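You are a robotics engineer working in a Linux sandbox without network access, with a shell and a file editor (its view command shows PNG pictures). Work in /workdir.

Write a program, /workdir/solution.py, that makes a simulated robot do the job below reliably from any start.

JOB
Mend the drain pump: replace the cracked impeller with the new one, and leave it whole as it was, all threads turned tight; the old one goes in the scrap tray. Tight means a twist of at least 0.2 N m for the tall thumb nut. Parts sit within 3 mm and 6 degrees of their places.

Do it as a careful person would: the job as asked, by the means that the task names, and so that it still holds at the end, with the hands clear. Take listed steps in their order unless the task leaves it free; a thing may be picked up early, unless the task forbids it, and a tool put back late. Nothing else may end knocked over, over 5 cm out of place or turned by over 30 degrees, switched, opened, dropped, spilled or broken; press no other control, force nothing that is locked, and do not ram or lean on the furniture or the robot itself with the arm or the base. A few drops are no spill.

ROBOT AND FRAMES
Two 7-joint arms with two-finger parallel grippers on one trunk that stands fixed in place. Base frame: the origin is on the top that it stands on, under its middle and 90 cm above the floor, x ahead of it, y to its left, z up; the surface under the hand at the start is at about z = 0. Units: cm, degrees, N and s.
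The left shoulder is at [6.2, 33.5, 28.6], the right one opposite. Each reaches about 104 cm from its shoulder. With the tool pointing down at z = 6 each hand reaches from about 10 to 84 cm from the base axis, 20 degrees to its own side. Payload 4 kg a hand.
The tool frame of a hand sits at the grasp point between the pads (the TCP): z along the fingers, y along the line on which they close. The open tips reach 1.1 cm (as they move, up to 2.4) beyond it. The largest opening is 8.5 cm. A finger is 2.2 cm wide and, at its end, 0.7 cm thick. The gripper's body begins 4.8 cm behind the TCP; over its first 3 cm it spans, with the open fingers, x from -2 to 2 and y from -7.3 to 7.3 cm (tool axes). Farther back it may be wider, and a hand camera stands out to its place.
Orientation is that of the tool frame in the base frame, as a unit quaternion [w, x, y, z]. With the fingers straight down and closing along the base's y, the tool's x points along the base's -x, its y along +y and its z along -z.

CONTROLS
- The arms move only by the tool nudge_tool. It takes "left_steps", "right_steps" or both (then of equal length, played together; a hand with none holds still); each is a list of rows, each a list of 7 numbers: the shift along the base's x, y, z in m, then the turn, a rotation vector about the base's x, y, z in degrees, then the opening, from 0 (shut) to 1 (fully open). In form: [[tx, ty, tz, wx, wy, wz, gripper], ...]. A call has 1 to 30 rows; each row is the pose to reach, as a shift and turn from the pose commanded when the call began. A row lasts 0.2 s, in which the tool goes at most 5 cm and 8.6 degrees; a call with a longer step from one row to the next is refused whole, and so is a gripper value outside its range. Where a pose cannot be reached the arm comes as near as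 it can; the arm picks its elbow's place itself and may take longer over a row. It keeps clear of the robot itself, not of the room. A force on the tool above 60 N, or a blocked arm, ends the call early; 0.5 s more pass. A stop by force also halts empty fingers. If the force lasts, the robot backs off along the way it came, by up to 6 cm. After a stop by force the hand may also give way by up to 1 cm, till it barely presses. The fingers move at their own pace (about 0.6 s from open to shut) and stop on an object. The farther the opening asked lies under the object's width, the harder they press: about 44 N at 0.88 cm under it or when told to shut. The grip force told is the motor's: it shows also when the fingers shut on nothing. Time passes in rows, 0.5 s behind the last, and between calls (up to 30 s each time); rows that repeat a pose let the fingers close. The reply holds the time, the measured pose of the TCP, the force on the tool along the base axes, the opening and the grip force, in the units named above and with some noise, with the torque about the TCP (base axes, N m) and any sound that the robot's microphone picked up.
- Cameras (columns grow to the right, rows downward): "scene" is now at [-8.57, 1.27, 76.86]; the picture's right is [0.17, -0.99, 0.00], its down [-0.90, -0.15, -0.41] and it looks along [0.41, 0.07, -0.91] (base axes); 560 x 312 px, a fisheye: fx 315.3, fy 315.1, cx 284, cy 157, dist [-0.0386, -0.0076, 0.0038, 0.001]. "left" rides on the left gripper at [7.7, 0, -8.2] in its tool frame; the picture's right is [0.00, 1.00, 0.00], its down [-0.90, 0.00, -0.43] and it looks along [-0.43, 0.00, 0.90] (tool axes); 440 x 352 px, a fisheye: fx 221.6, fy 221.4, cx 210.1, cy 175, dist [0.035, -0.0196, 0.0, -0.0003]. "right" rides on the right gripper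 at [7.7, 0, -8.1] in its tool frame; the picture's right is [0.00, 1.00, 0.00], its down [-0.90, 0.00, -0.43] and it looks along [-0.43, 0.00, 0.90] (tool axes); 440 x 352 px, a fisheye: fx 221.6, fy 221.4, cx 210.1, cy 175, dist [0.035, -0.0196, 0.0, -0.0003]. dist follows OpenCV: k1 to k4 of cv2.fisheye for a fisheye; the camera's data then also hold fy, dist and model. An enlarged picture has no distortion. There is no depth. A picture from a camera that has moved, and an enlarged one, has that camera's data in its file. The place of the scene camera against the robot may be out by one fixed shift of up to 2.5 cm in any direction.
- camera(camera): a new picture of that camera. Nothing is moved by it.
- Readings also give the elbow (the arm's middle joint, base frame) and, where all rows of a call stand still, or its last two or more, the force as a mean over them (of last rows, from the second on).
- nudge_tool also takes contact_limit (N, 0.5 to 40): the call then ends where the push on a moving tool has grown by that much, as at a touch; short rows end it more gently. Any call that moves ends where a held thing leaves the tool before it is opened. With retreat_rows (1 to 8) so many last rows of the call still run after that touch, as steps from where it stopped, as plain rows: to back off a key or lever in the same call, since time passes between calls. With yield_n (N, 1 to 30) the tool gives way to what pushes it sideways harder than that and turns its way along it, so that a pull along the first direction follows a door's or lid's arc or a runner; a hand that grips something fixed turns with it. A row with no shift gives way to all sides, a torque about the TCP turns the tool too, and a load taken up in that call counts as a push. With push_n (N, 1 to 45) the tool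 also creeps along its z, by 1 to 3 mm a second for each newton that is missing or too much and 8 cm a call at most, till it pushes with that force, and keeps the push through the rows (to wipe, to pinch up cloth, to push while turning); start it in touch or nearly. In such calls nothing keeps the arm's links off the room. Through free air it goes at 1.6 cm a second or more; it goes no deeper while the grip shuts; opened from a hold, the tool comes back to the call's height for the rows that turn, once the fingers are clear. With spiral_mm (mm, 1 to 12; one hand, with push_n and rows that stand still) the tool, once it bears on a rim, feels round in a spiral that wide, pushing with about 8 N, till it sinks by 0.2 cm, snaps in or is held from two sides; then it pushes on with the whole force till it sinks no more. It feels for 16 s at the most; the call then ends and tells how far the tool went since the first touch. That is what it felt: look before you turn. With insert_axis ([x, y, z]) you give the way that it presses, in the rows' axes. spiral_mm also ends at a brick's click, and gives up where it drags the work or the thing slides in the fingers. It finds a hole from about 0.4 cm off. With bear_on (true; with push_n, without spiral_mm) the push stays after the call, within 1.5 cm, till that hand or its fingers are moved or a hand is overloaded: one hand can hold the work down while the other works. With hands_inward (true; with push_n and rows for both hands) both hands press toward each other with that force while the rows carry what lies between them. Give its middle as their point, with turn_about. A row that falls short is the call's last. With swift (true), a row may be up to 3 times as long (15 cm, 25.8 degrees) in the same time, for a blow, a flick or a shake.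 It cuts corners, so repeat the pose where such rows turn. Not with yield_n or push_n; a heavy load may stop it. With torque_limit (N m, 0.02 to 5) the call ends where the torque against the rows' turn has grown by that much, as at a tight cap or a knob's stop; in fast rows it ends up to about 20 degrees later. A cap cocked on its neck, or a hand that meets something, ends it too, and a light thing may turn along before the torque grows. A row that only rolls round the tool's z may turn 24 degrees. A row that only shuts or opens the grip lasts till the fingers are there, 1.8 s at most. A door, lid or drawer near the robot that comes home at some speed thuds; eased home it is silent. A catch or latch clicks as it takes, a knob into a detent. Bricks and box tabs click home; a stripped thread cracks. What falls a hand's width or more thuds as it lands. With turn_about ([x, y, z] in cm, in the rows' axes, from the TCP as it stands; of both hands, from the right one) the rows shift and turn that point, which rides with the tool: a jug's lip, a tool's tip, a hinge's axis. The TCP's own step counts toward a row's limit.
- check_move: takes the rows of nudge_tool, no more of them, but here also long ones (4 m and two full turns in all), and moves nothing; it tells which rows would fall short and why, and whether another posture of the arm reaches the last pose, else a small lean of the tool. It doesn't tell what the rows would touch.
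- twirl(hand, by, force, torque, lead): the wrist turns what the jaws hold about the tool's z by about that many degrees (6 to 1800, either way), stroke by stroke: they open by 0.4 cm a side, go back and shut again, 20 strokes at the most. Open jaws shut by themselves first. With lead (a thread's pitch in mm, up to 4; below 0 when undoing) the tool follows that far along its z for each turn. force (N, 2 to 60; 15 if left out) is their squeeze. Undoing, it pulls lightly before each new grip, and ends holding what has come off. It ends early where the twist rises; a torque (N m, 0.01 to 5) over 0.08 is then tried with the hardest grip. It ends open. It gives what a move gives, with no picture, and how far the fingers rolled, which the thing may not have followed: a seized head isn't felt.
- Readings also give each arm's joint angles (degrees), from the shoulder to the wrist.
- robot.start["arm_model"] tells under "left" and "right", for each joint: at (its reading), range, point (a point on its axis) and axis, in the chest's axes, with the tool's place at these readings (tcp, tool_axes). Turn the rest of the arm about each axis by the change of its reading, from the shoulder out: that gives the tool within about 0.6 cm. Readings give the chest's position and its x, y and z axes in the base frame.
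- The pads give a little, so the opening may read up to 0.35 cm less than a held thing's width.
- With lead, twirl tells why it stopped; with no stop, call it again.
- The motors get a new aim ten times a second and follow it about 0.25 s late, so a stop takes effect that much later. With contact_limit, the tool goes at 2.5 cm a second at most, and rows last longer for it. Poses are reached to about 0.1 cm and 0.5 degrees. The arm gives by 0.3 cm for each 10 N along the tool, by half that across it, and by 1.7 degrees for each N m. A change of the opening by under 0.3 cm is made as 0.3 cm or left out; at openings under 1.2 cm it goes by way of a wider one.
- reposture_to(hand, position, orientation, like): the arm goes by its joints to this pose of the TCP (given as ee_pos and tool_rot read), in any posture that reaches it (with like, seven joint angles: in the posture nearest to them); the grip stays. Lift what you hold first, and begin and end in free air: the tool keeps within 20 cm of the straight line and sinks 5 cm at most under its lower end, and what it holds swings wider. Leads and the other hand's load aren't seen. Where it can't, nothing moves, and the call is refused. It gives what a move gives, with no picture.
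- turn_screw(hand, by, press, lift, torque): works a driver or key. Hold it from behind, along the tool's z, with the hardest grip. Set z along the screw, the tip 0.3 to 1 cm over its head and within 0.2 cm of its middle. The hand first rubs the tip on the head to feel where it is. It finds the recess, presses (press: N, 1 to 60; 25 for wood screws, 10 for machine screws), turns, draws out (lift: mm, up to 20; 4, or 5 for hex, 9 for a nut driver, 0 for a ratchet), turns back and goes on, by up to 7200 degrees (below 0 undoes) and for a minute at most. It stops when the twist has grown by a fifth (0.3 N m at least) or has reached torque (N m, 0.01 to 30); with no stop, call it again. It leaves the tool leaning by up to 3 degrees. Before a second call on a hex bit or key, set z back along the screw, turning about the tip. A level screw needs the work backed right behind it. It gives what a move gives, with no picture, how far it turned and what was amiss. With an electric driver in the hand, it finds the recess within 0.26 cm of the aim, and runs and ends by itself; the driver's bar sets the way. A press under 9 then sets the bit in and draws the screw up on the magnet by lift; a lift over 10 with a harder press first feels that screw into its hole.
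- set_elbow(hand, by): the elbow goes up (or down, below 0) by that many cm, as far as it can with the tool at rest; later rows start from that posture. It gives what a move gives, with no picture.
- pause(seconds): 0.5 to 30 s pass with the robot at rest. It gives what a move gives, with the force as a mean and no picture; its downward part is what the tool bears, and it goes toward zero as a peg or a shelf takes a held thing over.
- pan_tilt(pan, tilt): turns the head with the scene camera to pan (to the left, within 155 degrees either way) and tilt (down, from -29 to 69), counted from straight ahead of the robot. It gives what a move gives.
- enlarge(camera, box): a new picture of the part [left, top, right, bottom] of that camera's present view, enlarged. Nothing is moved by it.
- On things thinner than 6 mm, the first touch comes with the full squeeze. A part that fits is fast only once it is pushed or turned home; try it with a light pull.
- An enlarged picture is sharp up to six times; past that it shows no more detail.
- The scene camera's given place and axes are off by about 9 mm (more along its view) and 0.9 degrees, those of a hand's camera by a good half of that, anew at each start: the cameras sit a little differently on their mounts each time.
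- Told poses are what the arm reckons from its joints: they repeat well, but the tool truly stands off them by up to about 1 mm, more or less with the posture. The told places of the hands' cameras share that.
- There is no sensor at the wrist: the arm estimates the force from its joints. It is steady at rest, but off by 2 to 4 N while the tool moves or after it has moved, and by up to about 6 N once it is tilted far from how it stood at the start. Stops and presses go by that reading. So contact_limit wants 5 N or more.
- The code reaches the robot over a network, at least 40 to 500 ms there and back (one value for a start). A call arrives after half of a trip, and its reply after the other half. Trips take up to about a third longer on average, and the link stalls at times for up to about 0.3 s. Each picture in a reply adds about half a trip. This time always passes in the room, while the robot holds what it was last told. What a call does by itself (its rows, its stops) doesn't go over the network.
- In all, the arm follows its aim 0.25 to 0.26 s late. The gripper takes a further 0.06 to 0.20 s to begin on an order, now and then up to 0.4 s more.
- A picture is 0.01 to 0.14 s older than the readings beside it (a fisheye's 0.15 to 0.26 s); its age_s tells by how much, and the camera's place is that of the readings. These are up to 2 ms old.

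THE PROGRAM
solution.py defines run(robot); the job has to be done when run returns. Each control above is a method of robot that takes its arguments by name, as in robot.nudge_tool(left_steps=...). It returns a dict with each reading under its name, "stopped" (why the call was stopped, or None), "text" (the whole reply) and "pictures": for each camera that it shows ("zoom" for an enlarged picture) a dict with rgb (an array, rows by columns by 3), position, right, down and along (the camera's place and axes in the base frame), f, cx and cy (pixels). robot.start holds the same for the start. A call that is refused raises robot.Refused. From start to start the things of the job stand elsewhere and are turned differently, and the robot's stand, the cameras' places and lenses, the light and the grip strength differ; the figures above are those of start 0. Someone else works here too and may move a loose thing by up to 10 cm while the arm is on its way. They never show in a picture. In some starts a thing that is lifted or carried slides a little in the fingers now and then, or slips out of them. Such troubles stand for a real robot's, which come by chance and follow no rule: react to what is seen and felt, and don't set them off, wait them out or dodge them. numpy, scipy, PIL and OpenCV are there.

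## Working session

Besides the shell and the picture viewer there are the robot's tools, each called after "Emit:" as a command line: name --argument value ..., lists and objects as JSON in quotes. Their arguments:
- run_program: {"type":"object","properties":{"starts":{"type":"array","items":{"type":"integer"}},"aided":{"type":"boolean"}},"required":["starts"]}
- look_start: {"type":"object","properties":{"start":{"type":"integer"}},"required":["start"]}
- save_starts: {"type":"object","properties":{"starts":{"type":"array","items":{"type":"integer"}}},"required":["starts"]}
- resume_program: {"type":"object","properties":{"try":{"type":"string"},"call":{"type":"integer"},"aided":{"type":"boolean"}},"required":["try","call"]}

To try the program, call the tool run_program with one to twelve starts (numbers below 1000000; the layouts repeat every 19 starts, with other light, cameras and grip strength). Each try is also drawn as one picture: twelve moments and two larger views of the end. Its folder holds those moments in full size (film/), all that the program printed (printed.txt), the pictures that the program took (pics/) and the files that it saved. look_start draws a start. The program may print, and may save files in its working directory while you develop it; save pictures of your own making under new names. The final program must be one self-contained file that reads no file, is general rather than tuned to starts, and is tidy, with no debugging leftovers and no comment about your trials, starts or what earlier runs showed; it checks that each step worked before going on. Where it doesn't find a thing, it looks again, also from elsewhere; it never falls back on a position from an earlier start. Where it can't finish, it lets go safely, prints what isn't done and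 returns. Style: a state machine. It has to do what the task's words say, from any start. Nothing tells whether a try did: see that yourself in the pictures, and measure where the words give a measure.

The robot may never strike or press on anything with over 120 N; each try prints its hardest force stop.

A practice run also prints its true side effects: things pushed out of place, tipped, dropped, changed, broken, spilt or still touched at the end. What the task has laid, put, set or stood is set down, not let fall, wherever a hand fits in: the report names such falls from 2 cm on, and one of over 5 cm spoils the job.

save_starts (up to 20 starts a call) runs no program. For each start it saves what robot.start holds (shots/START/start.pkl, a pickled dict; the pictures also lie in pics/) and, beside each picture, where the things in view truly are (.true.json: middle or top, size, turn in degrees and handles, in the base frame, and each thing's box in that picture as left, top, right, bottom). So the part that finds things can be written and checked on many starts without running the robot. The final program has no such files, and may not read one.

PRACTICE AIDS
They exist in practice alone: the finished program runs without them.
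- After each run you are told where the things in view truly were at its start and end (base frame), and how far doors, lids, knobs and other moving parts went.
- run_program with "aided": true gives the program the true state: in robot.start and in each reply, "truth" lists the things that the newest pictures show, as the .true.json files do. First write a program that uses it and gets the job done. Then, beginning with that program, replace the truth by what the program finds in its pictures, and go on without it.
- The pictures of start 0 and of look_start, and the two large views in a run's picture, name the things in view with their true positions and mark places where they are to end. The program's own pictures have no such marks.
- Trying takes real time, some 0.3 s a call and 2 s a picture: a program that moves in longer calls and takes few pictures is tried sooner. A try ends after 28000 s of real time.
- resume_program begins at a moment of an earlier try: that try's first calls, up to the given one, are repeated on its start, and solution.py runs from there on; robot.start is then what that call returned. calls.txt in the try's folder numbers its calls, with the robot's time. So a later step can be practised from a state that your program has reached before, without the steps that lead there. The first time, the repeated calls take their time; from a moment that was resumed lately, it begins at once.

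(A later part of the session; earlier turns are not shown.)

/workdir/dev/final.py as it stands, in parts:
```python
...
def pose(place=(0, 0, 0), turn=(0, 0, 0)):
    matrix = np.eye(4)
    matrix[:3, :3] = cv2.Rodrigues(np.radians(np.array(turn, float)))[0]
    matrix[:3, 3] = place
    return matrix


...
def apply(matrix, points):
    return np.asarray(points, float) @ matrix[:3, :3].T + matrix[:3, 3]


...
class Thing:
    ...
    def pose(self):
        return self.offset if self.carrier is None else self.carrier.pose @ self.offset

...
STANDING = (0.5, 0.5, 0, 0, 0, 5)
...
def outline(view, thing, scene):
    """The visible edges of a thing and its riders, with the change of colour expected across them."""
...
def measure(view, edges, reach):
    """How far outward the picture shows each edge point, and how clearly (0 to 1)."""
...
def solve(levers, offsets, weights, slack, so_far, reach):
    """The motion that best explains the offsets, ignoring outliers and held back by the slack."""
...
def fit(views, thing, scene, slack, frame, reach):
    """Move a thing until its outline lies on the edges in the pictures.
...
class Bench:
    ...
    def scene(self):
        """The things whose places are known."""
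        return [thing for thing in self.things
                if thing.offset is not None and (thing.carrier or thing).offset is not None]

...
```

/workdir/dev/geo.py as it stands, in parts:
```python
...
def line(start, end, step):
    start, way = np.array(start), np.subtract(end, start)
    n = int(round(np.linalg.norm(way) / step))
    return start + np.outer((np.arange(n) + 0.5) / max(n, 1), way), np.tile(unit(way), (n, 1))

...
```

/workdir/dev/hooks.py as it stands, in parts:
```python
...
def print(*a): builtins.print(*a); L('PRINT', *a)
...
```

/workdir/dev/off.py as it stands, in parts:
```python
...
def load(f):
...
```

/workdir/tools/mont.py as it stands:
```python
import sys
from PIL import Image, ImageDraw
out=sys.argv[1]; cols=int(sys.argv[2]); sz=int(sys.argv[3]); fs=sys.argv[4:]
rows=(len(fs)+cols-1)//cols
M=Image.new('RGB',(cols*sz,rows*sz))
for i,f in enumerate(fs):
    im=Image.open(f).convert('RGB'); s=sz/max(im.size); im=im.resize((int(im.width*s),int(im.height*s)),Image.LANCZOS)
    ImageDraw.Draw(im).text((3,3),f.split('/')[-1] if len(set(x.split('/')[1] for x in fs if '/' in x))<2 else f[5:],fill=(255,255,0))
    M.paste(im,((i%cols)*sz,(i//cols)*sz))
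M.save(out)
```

View /workdir/v/m1.png

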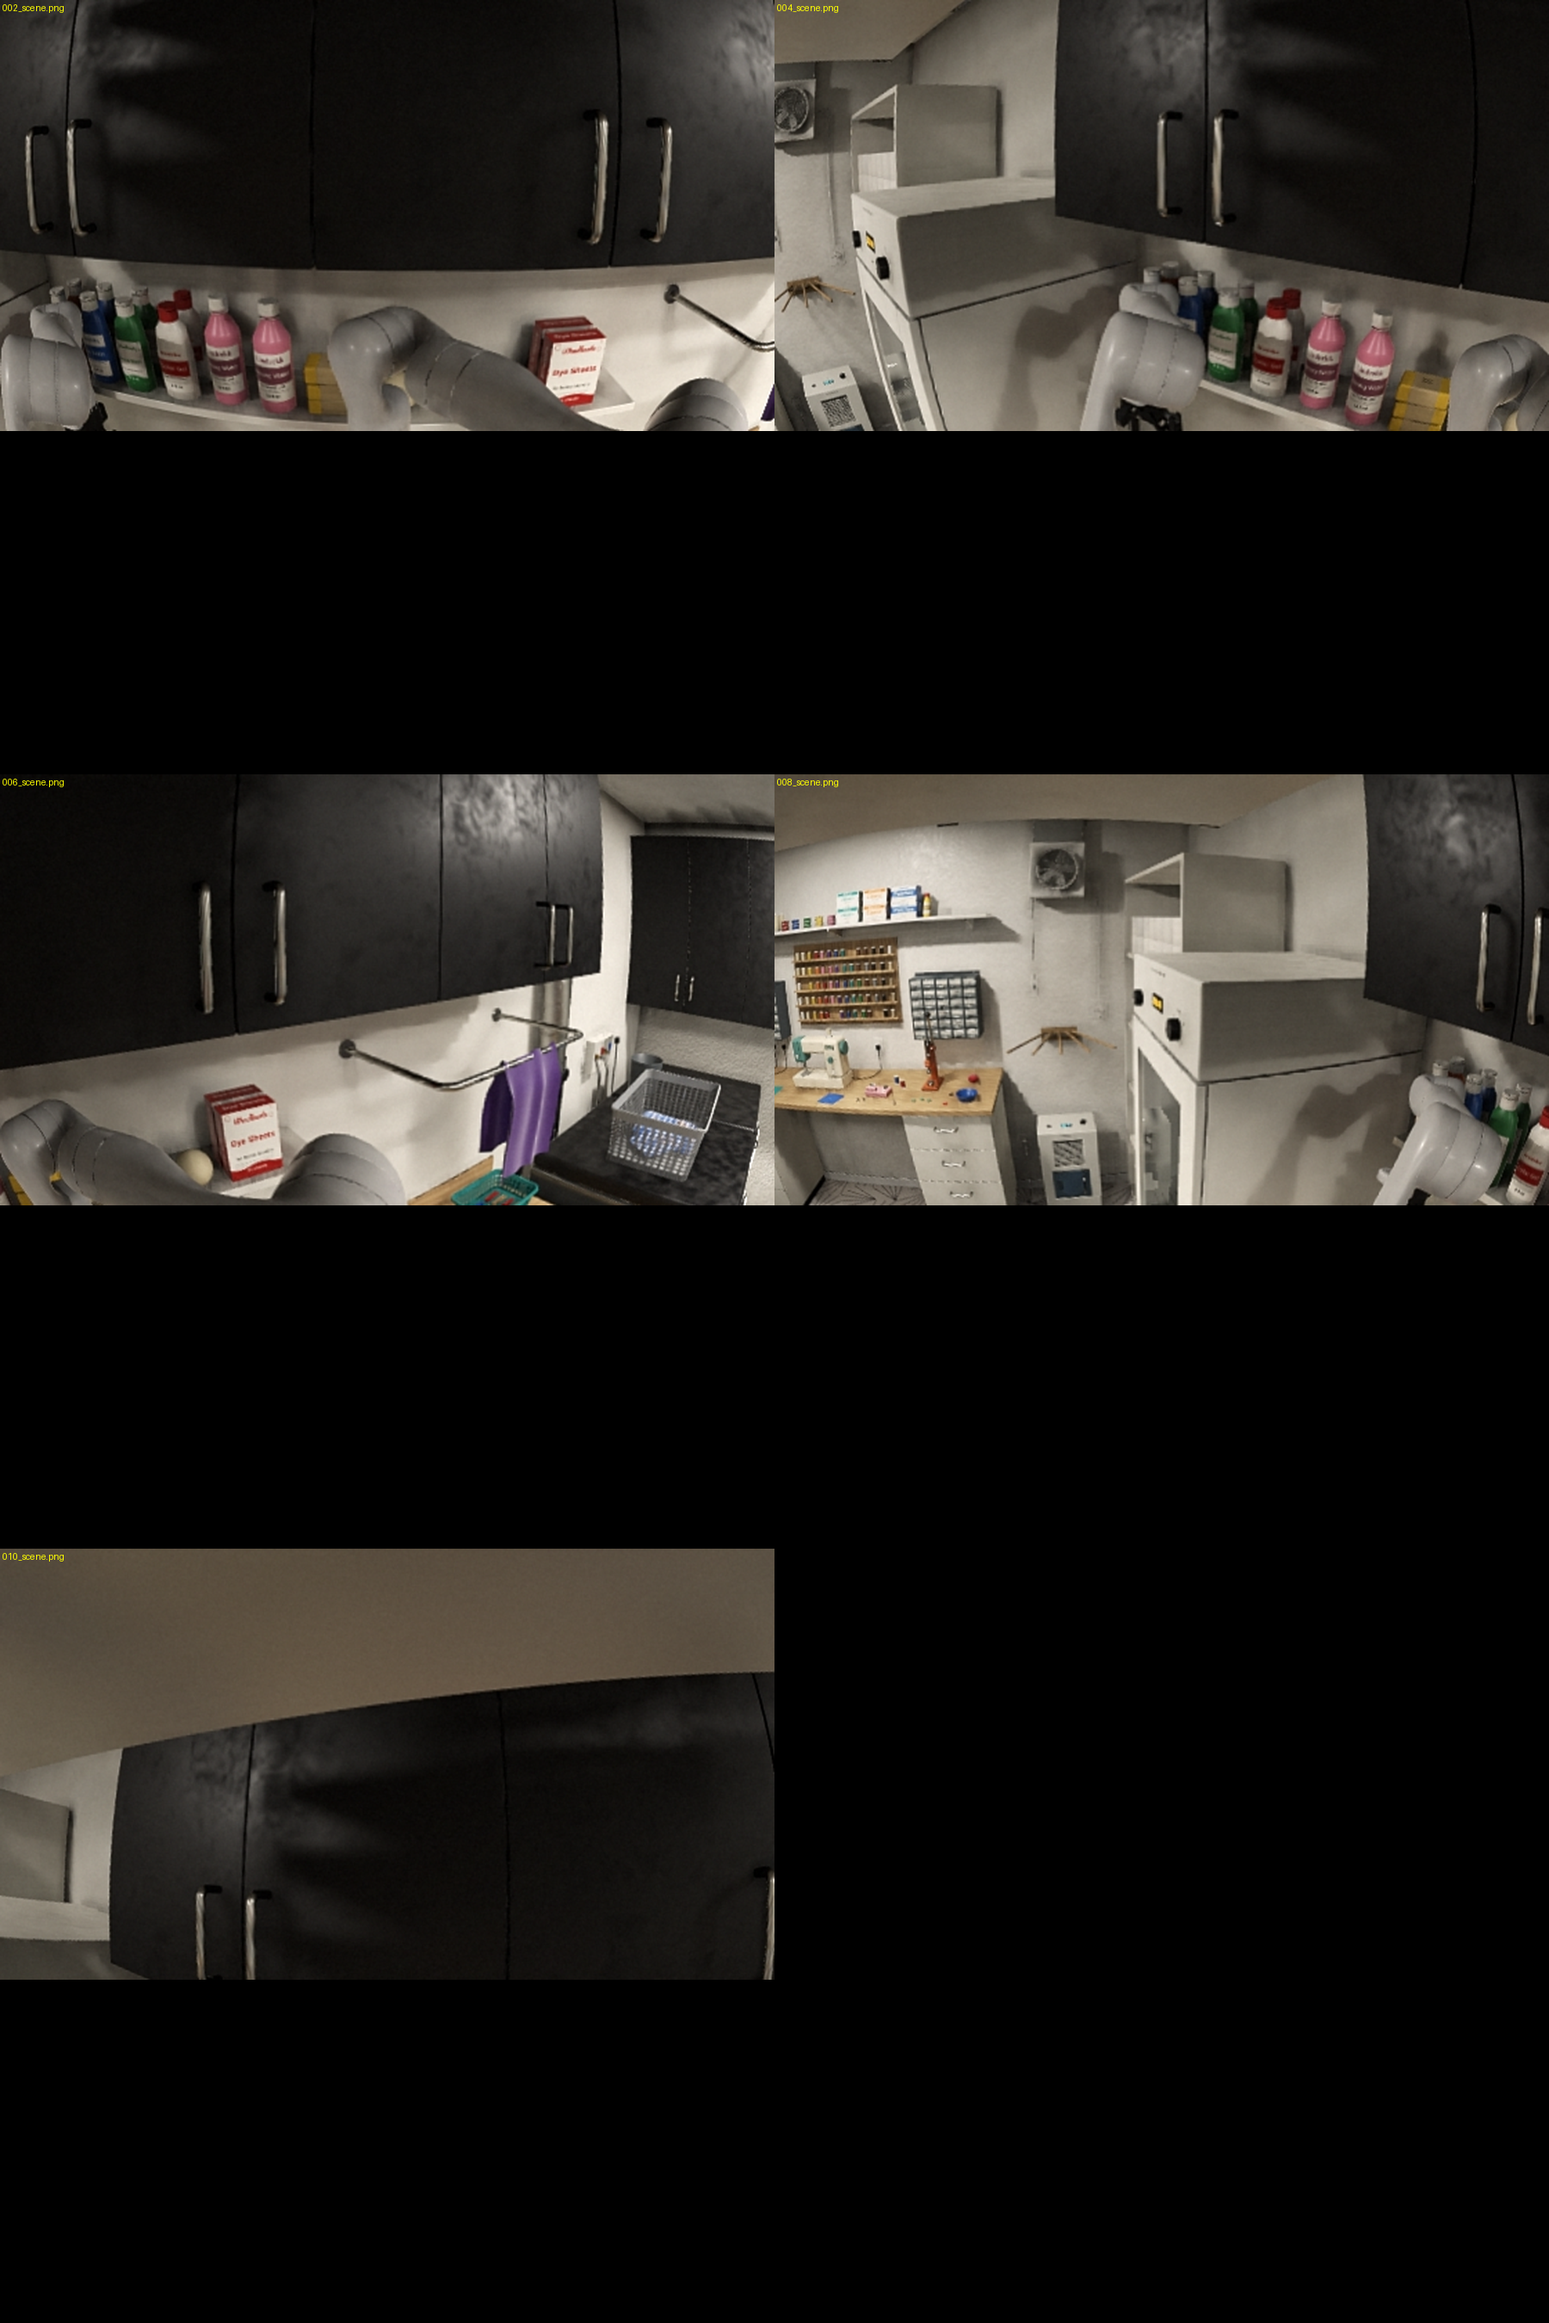

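```bash
cd /workdir && python3 - <<'EOF'
import pickle,numpy as np,cv2
np.set_printoptions(precision=2,suppress=True,linewidth=200)
R='runs/016_start26/'
st=pickle.load(open(R+'start.pkl','rb'))
print({k:v for k,v in st.items() if k.startswith('left') or k.startswith('right')})
for i in range(5):
    p=pickle.load(open(R+f'v{i}.pkl','rb'))['scene']; print(i,{k:v for k,v in p.items() if k!='rgb'})
    im=cv2.resize(p['rgb'][:,:,::-1],None,fx=3,fy=3,interpolation=cv2.INTER_CUBIC); im=(255*(im/255.)**0.6).astype(np.uint8)
    for x in range(0,560,50): cv2.putText(im,str(x),(x*3,12),0,0.4,(0,255,0)); cv2.line(im,(x*3,0),(x*3,20),(0,255,0))
    for y in range(0,312,50): cv2.putText(im,str(y),(0,y*3+12),0,0.4,(0,255,0)); cv2.line(im,(0,y*3),(20,y*3),(0,255,0))
    cv2.imwrite(f'v/up{i}.png',im)
print(st['arm_model']['left'])
EOF
```

```text
{'left_ee_pos': [48.42, 55.33, 29.8], 'left_tool_rot': [0.0, 0.001, 1.0, 0.0], 'left_wrist_force': [0.0, 0.0, 0.0], 'left_ft_torque': [0.0, 0.0, 0.0], 'left_gripper_width': 8.52, 'left_finger_force': 0.1, 'left_joint angles': [-2.9, 26.9, 40.6, 78.5, -17.3, 80.9, -136.9], 'left_elbow': [25.29, 34.6, 65.92], 'right_ee_pos': [37.62, -0.39, 37.44], 'right_tool_rot': [0.001, 0.001, 1.0, 0.001], 'right_wrist_force': [0.0, 0.0, 0.0], 'right_ft_torque': [0.0, 0.0, 0.0], 'right_gripper_width': 8.52, 'right_finger_force': 0.0, 'right_joint angles': [48.8, 19.2, 4.8, 70.6, -1.6, 90.1, 135.6], 'right_elbow': [15.51, -22.89, 68.3]}
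0 {'position': array([-2.98,  0.  , 87.7 ]), 'right': array([ 0., -1.,  0.]), 'down': array([-0.18,  0.  , -0.98]), 'along': array([ 0.98,  0.  , -0.18]), 'f': 315.3, 'cx': 284.0, 'cy': 157.0, 'fy': 315.1, 'dist': array([-0.04, -0.01,  0.  ,  0.  ]), 'model': 'fisheye', 'age_s': 0.159}
1 {'position': array([-6.01,  8.35, 87.73]), 'right': array([ 0.64, -0.77,  0.  ]), 'down': array([-0.13, -0.11, -0.98]), 'along': array([ 0.76,  0.63, -0.17]), 'f': 315.3, 'cx': 284.0, 'cy': 157.0, 'fy': 315.1, 'dist': array([-0.04, -0.01,  0.  ,  0.  ]), 'model': 'fisheye', 'age_s': 0.164}
2 {'position': array([-6.02, -8.36, 87.73]), 'right': array([-0.64, -0.77,  0.  ]), 'down': array([-0.13,  0.11, -0.98]), 'along': array([ 0.76, -0.63, -0.17]), 'f': 315.3, 'cx': 284.0, 'cy': 157.0, 'fy': 315.1, 'dist': array([-0.04, -0.01,  0.  ,  0.  ]), 'model': 'fisheye', 'age_s': 0.163}
3 {'position': array([-12.64,  12.57,  87.72]), 'right': array([ 0.97, -0.26,  0.  ]), 'down': array([-0.04, -0.17, -0.98]), 'along': array([ 0.25,  0.95, -0.17]), 'f': 315.3, 'cx': 284.0, 'cy': 157.0, 'fy': 315.1, 'dist': array([-0.04, -0.01,  0.  ,  0.  ]), 'model': 'fisheye', 'age_s': 0.161}
4 {'position': array([-5.  ,  3.99, 93.18]), 'right': array([ 0.34, -0.94,  0.  ]), 'down': array([ 0.24,  0.09, -0.97]), 'along': array([0.91, 0.33, 0.26]), 'f': 315.3, 'cx': 284.0, 'cy': 157.0, 'fy': 315.1, 'dist': array([-0.04, -0.01,  0.  ,  0.  ]), 'model': 'fisheye', 'age_s': 0.166}
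{'at': [-2.85, 26.86, 40.58, 78.5, -17.31, 80.89, -136.9], 'range': [[-175.0, 175.0], [-126.0, 126.0], [-175.0, 175.0], [2.0, 145.0], [-175.0, 175.0], [-117.0, 117.0], [-175.0, 175.0]], 'point': [[6.0, 33.0, -12.83], [5.97, 33.54, 0.0], [15.43, 34.65, 18.77], [25.32, 34.65, 37.35], [40.75, 48.24, 33.86], [48.4, 55.37, 32.19], [48.41, 55.36, 15.44]], 'axis': [[0.0, 0.0, -1.0], [-0.0498, 0.9988, 0.0], [0.4512, 0.0225, 0.8921], [-0.6174, 0.7297, 0.2939], [0.7214, 0.6742, -0.1584], [-0.6828, 0.7306, 0.0001], [-0.0002, 0.0, -1.0]], 'slides': [False, False, False, False, False, False, False], 'tcp': [48.41, 55.36, 1.24], 'tool_axes': [[-1.0, 0.0006, 0.0002], [0.0006, 1.0, 0.0], [-0.0002, 0.0, -1.0]]}
```

View /workdir/v/up1.png

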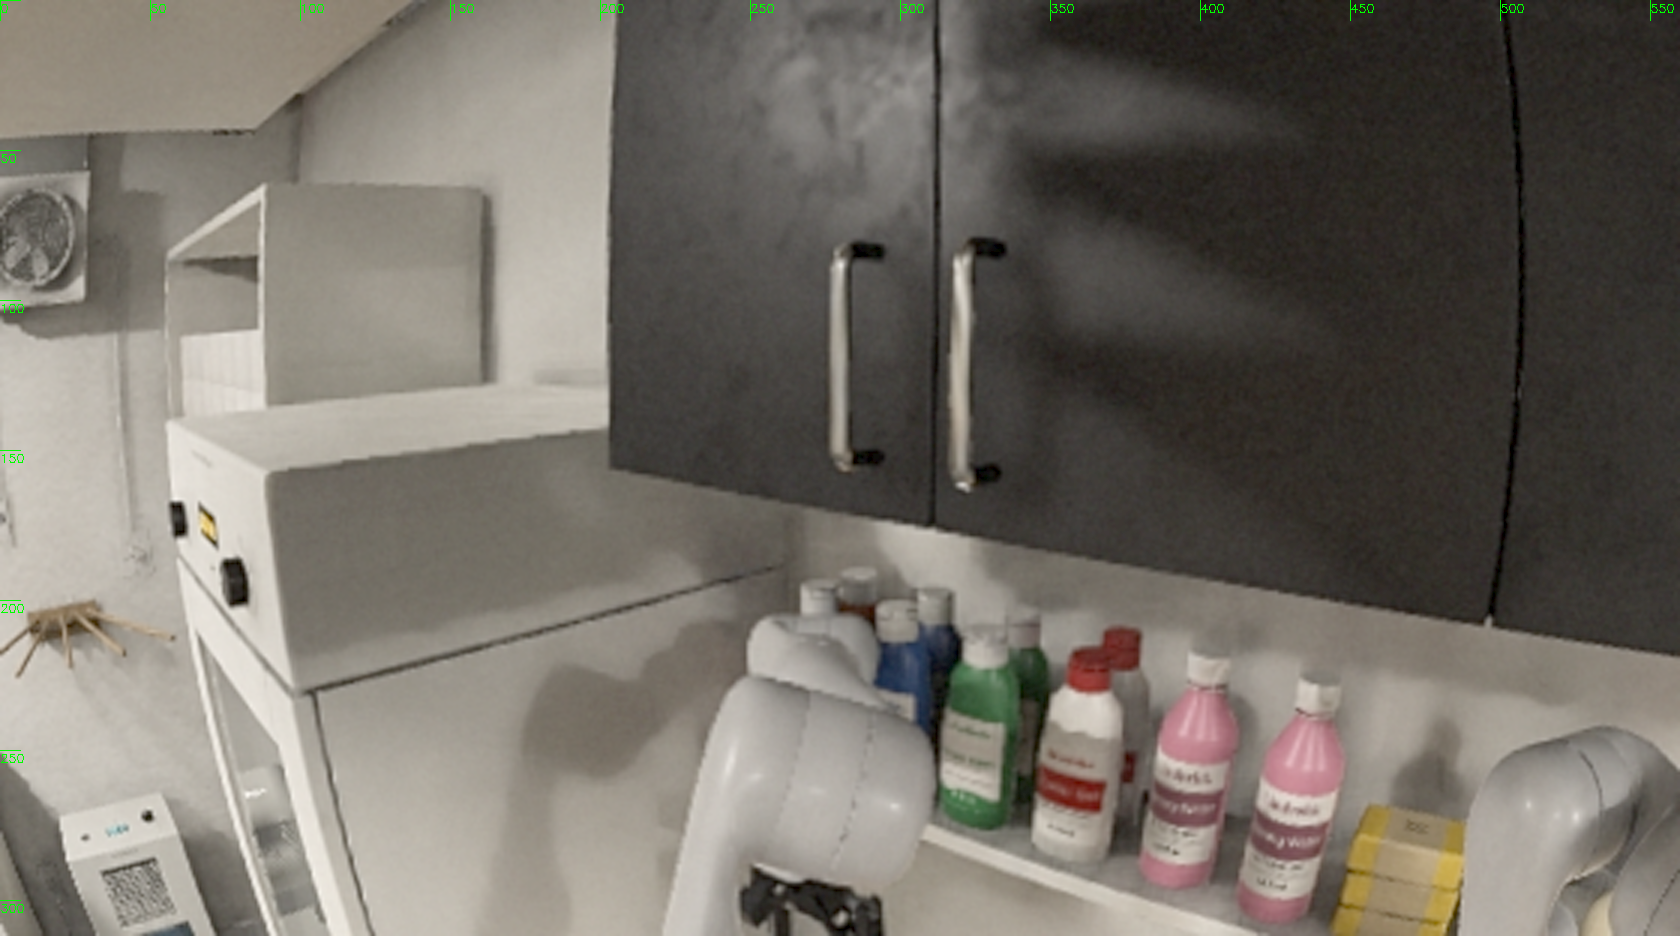

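```bash
cd /workdir && python3 - <<'EOF'
import pickle,numpy as np,cv2
np.set_printoptions(precision=1,suppress=True,linewidth=200)
R='runs/016_start26/'
P=[pickle.load(open(R+f'v{i}.pkl','rb'))['scene'] for i in range(5)]
def ray(p,u,v):
    K=np.array([[p['f'],0,p['cx']],[0,p['fy'],p['cy']],[0,0,1]]); x,y=cv2.fisheye.undistortPoints(np.array([[[u,v]]],float),K,np.array(p['dist']))[0,0]
    d=x*p['right']+y*p['down']+p['along']; return p['position'],d/np.linalg.norm(d)
def refine(i,uv,j,guess):
    # template match
    g=lambda p:cv2.resize(np.sqrt(p['rgb'].astype(np.float32)),None,fx=4,fy=4,interpolation=cv2.INTER_CUBIC)
    a,b=g(P[i]),g(P[j]); u,v=int(uv[0]*4),int(uv[1]*4); r=28
    t=a[v-r:v+r,u-r:u+r]; U,V=int(guess[0]*4),int(guess[1]*4); s=b[max(V-60,0):V+60,max(U-60,0):U+60]
    m=cv2.matchTemplate(s,t,cv2.TM_CCOEFF_NORMED); _,mx,_,l=cv2.minMaxLoc(m)
    return (l[0]+r+max(U-60,0))/4,(l[1]+r+max(V-60,0))/4
def tri(obs):
    A=np.zeros((3,3));b=np.zeros(3)
    for i,uv in obs:
        o,d=ray(P[i],*uv); M=np.eye(3)-np.outer(d,d); A+=M; b+=M@o
    return np.linalg.solve(A,b)
for name,uv,others in (('gap1',(311,175),[(0,(52,185)),(3,(545,194))]),('gap2',(496,208),[(0,(227,194.6))]),('greencap',(329,214),[(0,(90,220)),(3,(547,232))]),('pinkcap',(439,231),[(0,(192,224))]),('handle',(321,160),[(0,(55,168)),(3,(556,178))])):
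    obs=[(1,uv)]+[(j,refine(1,uv,j,g)) for j,g in others]
    print(name,tri(obs),[(j,np.round(o,1)) for j,o in obs])
print('gap3',tri([(0,(442,192.5)),(2,refine(0,(442,192.5),2,(171,188)))]))
for nm,uv,x in (('shelf edge',(307,278),55),('shelf edge',(400,305),55),('cup left',(203,156),40),('cup left',(203,156),45),('white',(262,188),70),('white front',(100,231),10)):
    o,d=ray(P[1],*uv); print(nm,o+d*(x-o[0])/d[0])
EOF
```

```text
gap1 [27.6 31.5 78.1] [(1, array([311, 175])), (0, array([ 45.5, 183.8])), (3, array([542.5, 196.5]))]
gap2 [36.1  7.5 75.6] [(1, array([496, 208])), (0, array([227. , 194.2]))]
greencap [38.  33.1 69.6] [(1, array([329, 214])), (0, array([ 91.2, 221.5])), (3, array([553. , 226.5]))]
pinkcap [55.8 18.5 63. ] [(1, array([439, 231])), (0, array([194.8, 223.2]))]
handle [32.1 33.  79.5] [(1, array([321, 160])), (0, array([ 55.5, 166.5])), (3, array([548., 178.]))]
gap3 [ 36.4 -22.8  75.7]
shelf edge [55.  51.2 41.1]
shelf edge [55.  23.9 42.5]
cup left [40.  73.7 74.4]
cup left [45.  80.8 73. ]
white [70.  81.9 58.2]
white front [10.  74.  61.8]
```

```bash
cd /workdir && grep -h "see scrap tray\|recognise scrap" runs/015_start*/log.txt runs/011*/log.txt | sed -E 's/ +/ /g; s/( [01]\.[0-9]{2}\/[0-9]+){3,}/ .../' | cut -c1-150; grep -n "#7[3-9] \|#8[0-9] " runs/015_start26/log.txt | cut -c1-250 | grep "cap"; grep "#3[89] \|#40 " runs/015_start28/log.txt | cut -c1-250; python3 tools/mont.py v/m1.png 4 400 runs/015_start23/o111* runs/015_start23/o116* runs/015_start26/o07[4-6]* runs/015_start26/o08[57]* runs/015_start28/o040*
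```

```text
 #9 recognise scrap tray 0.74 ... at [28.49 30.09 2.3 ] yaw 0.6 tilt 0.0 | err [-0.01 0.09 0. ] true yaw 0 tilt 0 cpu 1.1
 #47 see scrap tray True 0.69/103 at [28.59 30. 2.3 ] yaw -0.1 tilt 0.0 | err [0.09 0. 0. ] true yaw 0 tilt 0 cpu 0.1
 #111 see scrap tray False 0.51/141 at [28.59 30. 2.3 ] yaw -0.1 tilt 0.0 | err [0.09 0. 0. ] true yaw 0 tilt 0 cpu 0.1
 #113 recognise scrap tray 0.0 ... at [27.64 28.96 4.5 ] yaw -90.1 tilt 0.0 | err [-0.86 -1.04 2.2 ] true yaw 0 tilt 0 cpu 1.6
 #114 recognise scrap tray 0.0 ... at [28.51 29.9 4.5 ] yaw 3.4 tilt 0.0 | err [ 0.01 -0.1 2.2 ] true yaw 0 tilt 0 cpu 1.6
 #116 recognise scrap tray 0.73 ... at [28.41 30.07 2.98] yaw -0.2 tilt 0.0 | err [-0.09 0.07 0.68] true yaw 0 tilt 0 cpu 1.0
 #9 recognise scrap tray 0.81 ... at [23.7 30.22 2.3 ] yaw -0.3 tilt 0.0 | err [ 0.2 0.22 -0. ] true yaw 0 tilt 0 cpu 1.0
 #47 see scrap tray True 0.92/108 at [23.57 30.11 2.3 ] yaw -0.0 tilt 0.0 | err [ 0.07 0.11 -0. ] true yaw 0 tilt 0 cpu 0.1
 #64 see scrap tray True 0.79/146 at [23.66 30.15 2.3 ] yaw -1.2 tilt 0.0 | err [ 0.16 0.15 -0. ] true yaw 0 tilt 0 cpu 0.1
 #123 see scrap tray True 0.79/146 at [23.69 30.17 2.3 ] yaw -1.3 tilt 0.0 | err [ 0.19 0.17 -0. ] true yaw 0 tilt 0 cpu 0.1
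 #149 see scrap tray True 0.81/146 at [23.68 30.17 2.3 ] yaw -1.2 tilt 0.0 | err [ 0.18 0.17 -0. ] true yaw 0 tilt 0 cpu 0.1
 #9 recognise scrap tray 0.77 ... at [23.93 30.21 2.3 ] yaw -0.3 tilt 0.0 | err [ 0.43 0.21 -0. ] true yaw 0 tilt 0 cpu 1.3
 #47 see scrap tray True 0.94/107 at [23.73 30.07 2.3 ] yaw -0.3 tilt 0.0 | err [ 0.23 0.07 -0. ] true yaw 0 tilt 0 cpu 0.1
 #111 see scrap tray True 0.81/146 at [23.89 30.26 2.3 ] yaw -0.9 tilt 0.0 | err [ 0.39 0.26 -0. ] true yaw 0 tilt 0 cpu 0.1
 #9 recognise scrap tray 0.77 ... at [24.07 29.94 2.3 ] yaw -0.1 tilt 0.0 | err [ 0.57 -0.06 -0. ] true yaw 0 tilt 0 cpu 1.5
 #47 see scrap tray True 0.90/109 at [23.86 29.91 2.3 ] yaw -0.0 tilt 0.0 | err [ 0.36 -0.09 -0. ] true yaw 0 tilt 0 cpu 0.1
 #63 see scrap tray True 0.75/146 at [24. 29.94 2.3 ] yaw -1.4 tilt 0.0 | err [ 0.5 -0.06 -0. ] true yaw 0 tilt 0 cpu 0.1
 #123 see scrap tray True 0.77/146 at [24.03 29.95 2.3 ] yaw -1.3 tilt 0.0 | err [ 0.53 -0.05 -0. ] true yaw 0 tilt 0 cpu 0.1
 #10 recognise scrap tray True ... at [27.87 35.6 2.3 ] yaw -0.6 tilt 0.0 | err [ 0.57 0.1 -0. ] true yaw -1 tilt 0 cpu 1.7
 #17 see scrap tray True 0.72/140 at [27.91 35.61 2.3 ] yaw -0.6 tilt 0.0 | err [ 0.61 0.11 -0. ] true yaw -1 tilt 0 cpu 0.1
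 #30 see scrap tray True 0.69/140 at [27.68 35.58 2.3 ] yaw -0.7 tilt 0.0 | err [ 0.38 0.08 -0. ] true yaw -1 tilt 0 cpu 0.1
 #61 see scrap tray True 0.81/119 at [27.6 35.39 2.3 ] yaw -1.0 tilt 0.0 | err [ 0.3 -0.11 -0. ] true yaw -1 tilt 0 cpu 0.1
 #10 recognise scrap tray True ... at [28.58 30.21 2.3 ] yaw 0.8 tilt 0.0 | err [0.08 0.21 0. ] true yaw 0 tilt 0 cpu 1.2
 #17 see scrap tray True 0.77/142 at [28.64 30.21 2.3 ] yaw 0.5 tilt 0.0 | err [0.14 0.21 0. ] true yaw 0 tilt 0 cpu 0.1
 #53 see scrap tray True 0.86/99 at [28.74 30.12 2.3 ] yaw 0.3 tilt 0.0 | err [0.24 0.12 0. ] true yaw 0 tilt 0 cpu 0.1
 #123 see scrap tray True 0.70/105 at [28.63 30.23 2.3 ] yaw 0.5 tilt 0.0 | err [0.13 0.23 0. ] true yaw 0 tilt 0 cpu 0.1
 #10 recognise scrap tray True ... at [22.51 30.6 2.3 ] yaw -1.0 tilt 0.0 | err [ 0.21 0.1 -0. ] true yaw -1 tilt 0 cpu 1.1
 #29 see scrap tray True 0.82/146 at [22.52 30.61 2.3 ] yaw -1.6 tilt 0.0 | err [ 0.22 0.11 -0. ] true yaw -1 tilt 0 cpu 0.1
 #55 see scrap tray True 0.94/104 at [22.47 30.49 2.3 ] yaw -0.8 tilt 0.0 | err [ 0.17 -0.01 -0. ] true yaw -1 tilt 0 cpu 0.1
 #119 see scrap tray True 0.85/146 at [22.52 30.61 2.3 ] yaw -1.5 tilt 0.0 | err [ 0.22 0.11 -0. ] true yaw -1 tilt 0 cpu 0.1
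 #10 recognise scrap tray True ... at [28.68 30.13 2.3 ] yaw 1.9 tilt 0.0 | err [ 0.18 0.13 -0. ] true yaw 0 tilt 0 cpu 1.8
 #17 see scrap tray True 0.77/141 at [28.57 30.12 2.3 ] yaw 0.8 tilt 0.0 | err [ 0.07 0.12 -0. ] true yaw 0 tilt 0 cpu 0.1
 #30 see scrap tray True 0.77/141 at [28.56 30.11 2.3 ] yaw 0.9 tilt 0.0 | err [ 0.06 0.11 -0. ] true yaw 0 tilt 0 cpu 0.1
 #44 see scrap tray True 0.77/141 at [28.63 30.18 2.3 ] yaw 0.8 tilt 0.0 | err [0.13 0.18 0. ] true yaw 0 tilt 0 cpu 0.1
 #70 see scrap tray True 0.92/102 at [28.86 30.07 2.3 ] yaw 0.7 tilt 0.0 | err [0.36 0.07 0. ] true yaw 0 tilt 0 cpu 0.1
 #134 see scrap tray True 0.77/141 at [28.55 30.09 2.3 ] yaw 0.8 tilt 0.0 | err [0.05 0.09 0. ] true yaw 0 tilt 0 cpu 0.1
263:  #74 see shaft cap True 0.86/194 at [31.57 31.02  1.65] yaw -0.0 tilt 0.0 | err [-0.13  0.12 -0.05] true yaw 44 tilt 0 cpu 0.1
267:  #75 see shaft cap True 0.77/237 at [31.64 30.99  1.65] yaw -0.0 tilt 0.0 | err [-0.06  0.09 -0.05] true yaw 44 tilt 0 cpu 0.0
276:  #76 see_load shaft cap True 0.72/134 0.24/189 0.38/199 at [28.6  10.96 11.82] yaw 159.4 tilt 0.5 | err [ 0.2  -0.04 -0.38] true yaw 204 tilt 2 inhand [-0.32  0.02  2.63] turn [0.   0.34 0.22] planned [ 0.   -0.    2.66] cpu 0.2
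282:  #79 see_load shaft cap True 0.70/134 0.34/141 0.35/137 at [28.32 11.16 11.12] yaw 159.7 tilt 0.3 | err [ 0.22 -0.04 -0.38] true yaw 205 tilt 1 inhand [-0.33  0.03  2.63] turn [0.   0.34 0.22] planned [ 0.   -0.    2.66] cpu 0.2
292:  #81 see_load shaft cap True 0.70/134 0.33/153 0.33/156 at [28.25 11.07 11.13] yaw 159.9 tilt 0.1 | err [ 0.15 -0.03 -0.37] true yaw 205 tilt 2 inhand [-0.33  0.02  2.63] turn [0.   0.34 0.22] planned [ 0.   -0.    2.66] cpu 0.2
303:  #83 see_load shaft cap True 0.70/134 0.32/153 0.32/153 at [28.23 11.13 11.12] yaw 159.9 tilt 0.3 | err [ 0.23 -0.07 -0.38] true yaw 205 tilt 2 inhand [-0.33  0.02  2.63] turn [0.   0.34 0.22] planned [ 0.   -0.    2.66] cpu 0.2
314:  #85 see_load shaft cap True 0.73/134 0.28/100 0.74/138 at [28.42 11.02 11.16] yaw 159.9 tilt 0.3 | err [ 0.22  0.02 -0.34] true yaw 205 tilt 1 inhand [-0.32  0.02  2.63] turn [0.   0.34 0.22] planned [ 0.   -0.    2.66] cpu 0.2
325:  #87 see_load shaft cap True 0.84/134 0.88/135 0.89/138 at [21.72 -1.79 12.04] yaw 160.0 tilt 2.4 | err [ 0.02  0.01 -0.16] true yaw 205 tilt 2 inhand [-0.12  0.02  2.45] turn [0.02 2.7  0.12] planned [ 0.   -0.    2.66] cpu 0.2
336:  #89 see shaft cap True 0.90/199 at [21.75 -1.77  1.65] yaw 160.0 tilt 0.0 | err [-0.15  0.13 -0.05] true yaw 205 tilt 0 cpu 0.0
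  #38 undisturbed True 0.84/538 0.68/141 0.98/335 1.00/333 0.90/255 0.90/371 0.00/0
  #39 see pump True 0.80/463 at [28.57 10.88  5.4 ] yaw -0.2 tilt 0.0 | err [ 0.07 -0.12 -0.  ] true yaw 0 tilt 0 cpu 0.1
  #40 see_load shaft cap True 0.88/106 0.87/109 0.86/108 at [39.94 14.55 11.77] yaw -140.0 tilt 0.3 | err [ 0.04 -0.25 -0.33] true yaw 194 tilt 0 inhand [-0.27 -0.03  2.62] turn [-0.34  0.23 -0.01] planned [0.   0.   2.66] cpu 0.2
```

View /workdir/v/m1.png

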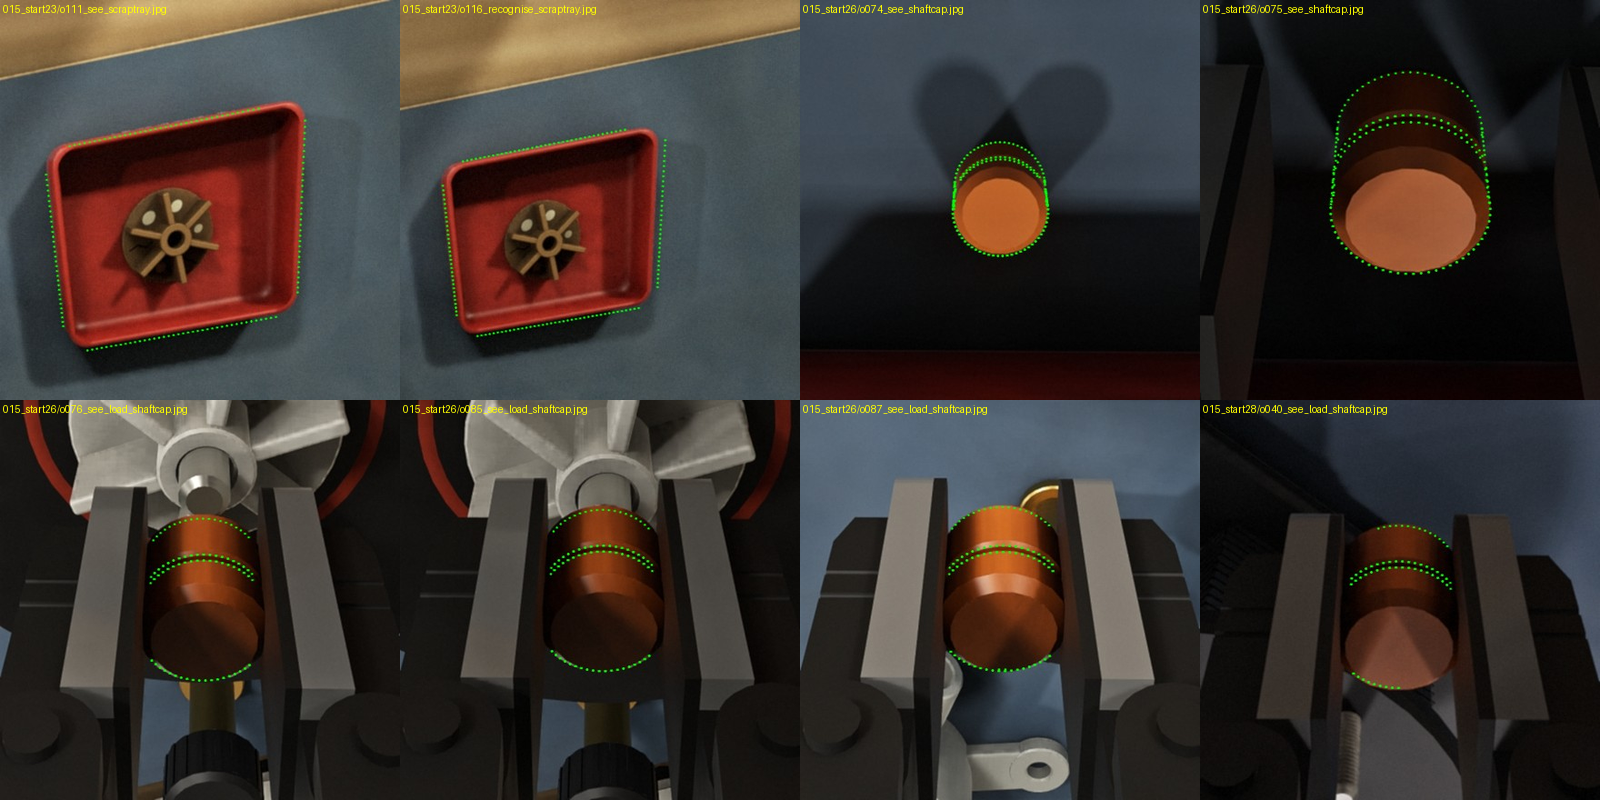

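```bash
cd /workdir/dev && cat > t9.py <<'EOF'
from off import *
for R in sorted(glob.glob('/workdir/runs/015*/')+glob.glob('/workdir/runs/011*/')):
    for l in open(R+'log.txt'):
        m=re.match(r'\s+#(\d+) see scrap tray',l)
        if not m: continue
        rep,v,p,N=load(R+f'p{int(m[1]):03d}.pkl'); th=N['scrap tray']; sc=rep.bench.scene()
        fit([v],th,sc,STANDING,pose(th.middle),0.6)
        e=outline(v,th,sc); o,w=measure(v,e,0.5); loc=apply(inv(th.pose),e.points)
        out=[]
        for ax,s in ((0,1),(0,-1),(1,1),(1,-1)):
            k=(loc[:,ax]*s>(4.5,5.5)[ax])&(w>0.5); out.append('%5.2f/%d(z%.1f)'%(np.median(o[k]),k.sum(),np.median(loc[k,2])) if k.sum()>3 else '   --   ')
        print(R[-9:],m[1],*out,'eye',apply(inv(th.pose),v.eye))
EOF
python3 t9.py
```

```text
_start10/ 17 -0.03/40(z2.8) -0.03/35(z2.8) -0.14/32(z2.8) -0.01/33(z0.1) eye [ -4.82 -16.37  37.94]
_start10/ 30 -0.04/40(z2.7) -0.06/35(z2.7) -0.19/32(z2.7) -0.01/33(z0.1) eye [ -4.66 -16.33  38.02]
_start10/ 61  0.00/16(z2.8) -0.16/40(z0.1)  0.00/32(z2.8)  0.00/31(z2.8) eye [-9.07 -3.35 20.2 ]
_start12/ 17  0.03/40(z2.8)  0.01/38(z0.1) -0.13/32(z2.8) -0.01/32(z0.1) eye [ -5.58 -10.79  38.12]
_start12/ 53 -0.12/5(z2.8) -0.00/40(z0.1)  0.01/32(z2.8)  0.05/22(z2.8) eye [-7.47  2.72 21.86]
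_start12/ 123  0.00/40(z2.8)    --    -0.12/32(z2.8) -0.01/33(z0.1) eye [ -5.39 -10.97  38.09]
_start17/ 29 -0.02/40(z2.8) -0.05/40(z2.8) -0.10/33(z2.8) -0.04/33(z0.1) eye [  1.32 -11.2   37.09]
_start17/ 55 -0.09/9(z2.8) -0.00/40(z0.1)  0.00/32(z2.8)  0.01/23(z2.8) eye [-7.17  2.83 20.85]
_start17/ 119 -0.03/40(z2.8) -0.04/40(z2.8) -0.10/33(z2.8) -0.04/33(z0.1) eye [  1.18 -11.26  37.09]
1_start3/ 17 -0.01/40(z2.8) -0.18/36(z2.8) -0.16/32(z2.8) -0.01/33(z0.1) eye [ -5.22 -10.92  37.07]
1_start3/ 30 -0.08/40(z2.8) -0.12/36(z2.8) -0.15/32(z2.8) -0.01/33(z0.1) eye [ -5.13 -11.01  37.11]
1_start3/ 44 -0.28/40(z2.8) -0.17/36(z2.8) -0.13/32(z2.8) -0.01/33(z0.1) eye [ -5.19 -11.02  37.04]
1_start3/ 70 -0.13/7(z2.8) -0.01/40(z0.1)  0.01/32(z2.8)  0.04/23(z2.8) eye [-7.35  2.49 20.73]
1_start3/ 134  0.00/40(z2.8) -0.12/36(z2.8) -0.17/32(z2.8) -0.01/33(z0.1) eye [ -5.07 -10.94  37.06]
_start23/ 47 -0.20/8(z2.8)  0.01/40(z0.1)  0.01/31(z2.8)  0.03/23(z2.8) eye [-8.28  2.75 21.01]
_start23/ 111  0.03/40(z2.8)  0.01/38(z0.1) -0.14/32(z2.8) -0.01/32(z0.1) eye [ -5.68 -10.61  37.53]
_start26/ 47 -0.08/11(z2.8) -0.01/40(z0.1)  0.01/32(z2.8)  0.01/25(z2.8) eye [-7.37  2.66 20.55]
_start26/ 64 -0.00/40(z2.8) -0.02/40(z2.8) -0.09/33(z2.8) -0.07/33(z0.1) eye [ -0.3  -10.9   36.79]
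_start26/ 123 -0.00/40(z2.8) -0.03/40(z2.8) -0.08/33(z2.8) -0.07/33(z0.1) eye [ -0.3  -10.9   36.84]
_start26/ 149 -0.02/40(z2.8) -0.02/40(z2.8) -0.08/33(z2.8) -0.07/33(z0.1) eye [ -0.15 -10.84  36.85]
_start27/ 47 -0.06/12(z2.8) -0.01/40(z0.1)  0.01/31(z2.8)  0.01/24(z2.8) eye [-7.27  2.96 21.23]
_start27/ 111 -0.02/40(z2.8) -0.03/40(z2.8) -0.08/33(z2.8) -0.05/33(z0.1) eye [ -0.58 -10.85  37.58]
_start28/ 47 -0.06/12(z2.8) -0.01/40(z0.1)  0.01/32(z2.8)  0.02/25(z2.8) eye [-7.26  2.58 20.53]
_start28/ 63 -0.00/40(z2.8) -0.02/40(z2.8) -0.09/33(z2.8) -0.07/33(z0.1) eye [ -0.49 -10.7   36.93]
_start28/ 123 -0.01/40(z2.8) -0.01/40(z2.8) -0.08/33(z2.8) -0.07/33(z0.1) eye [ -0.76 -10.7   36.96]
```

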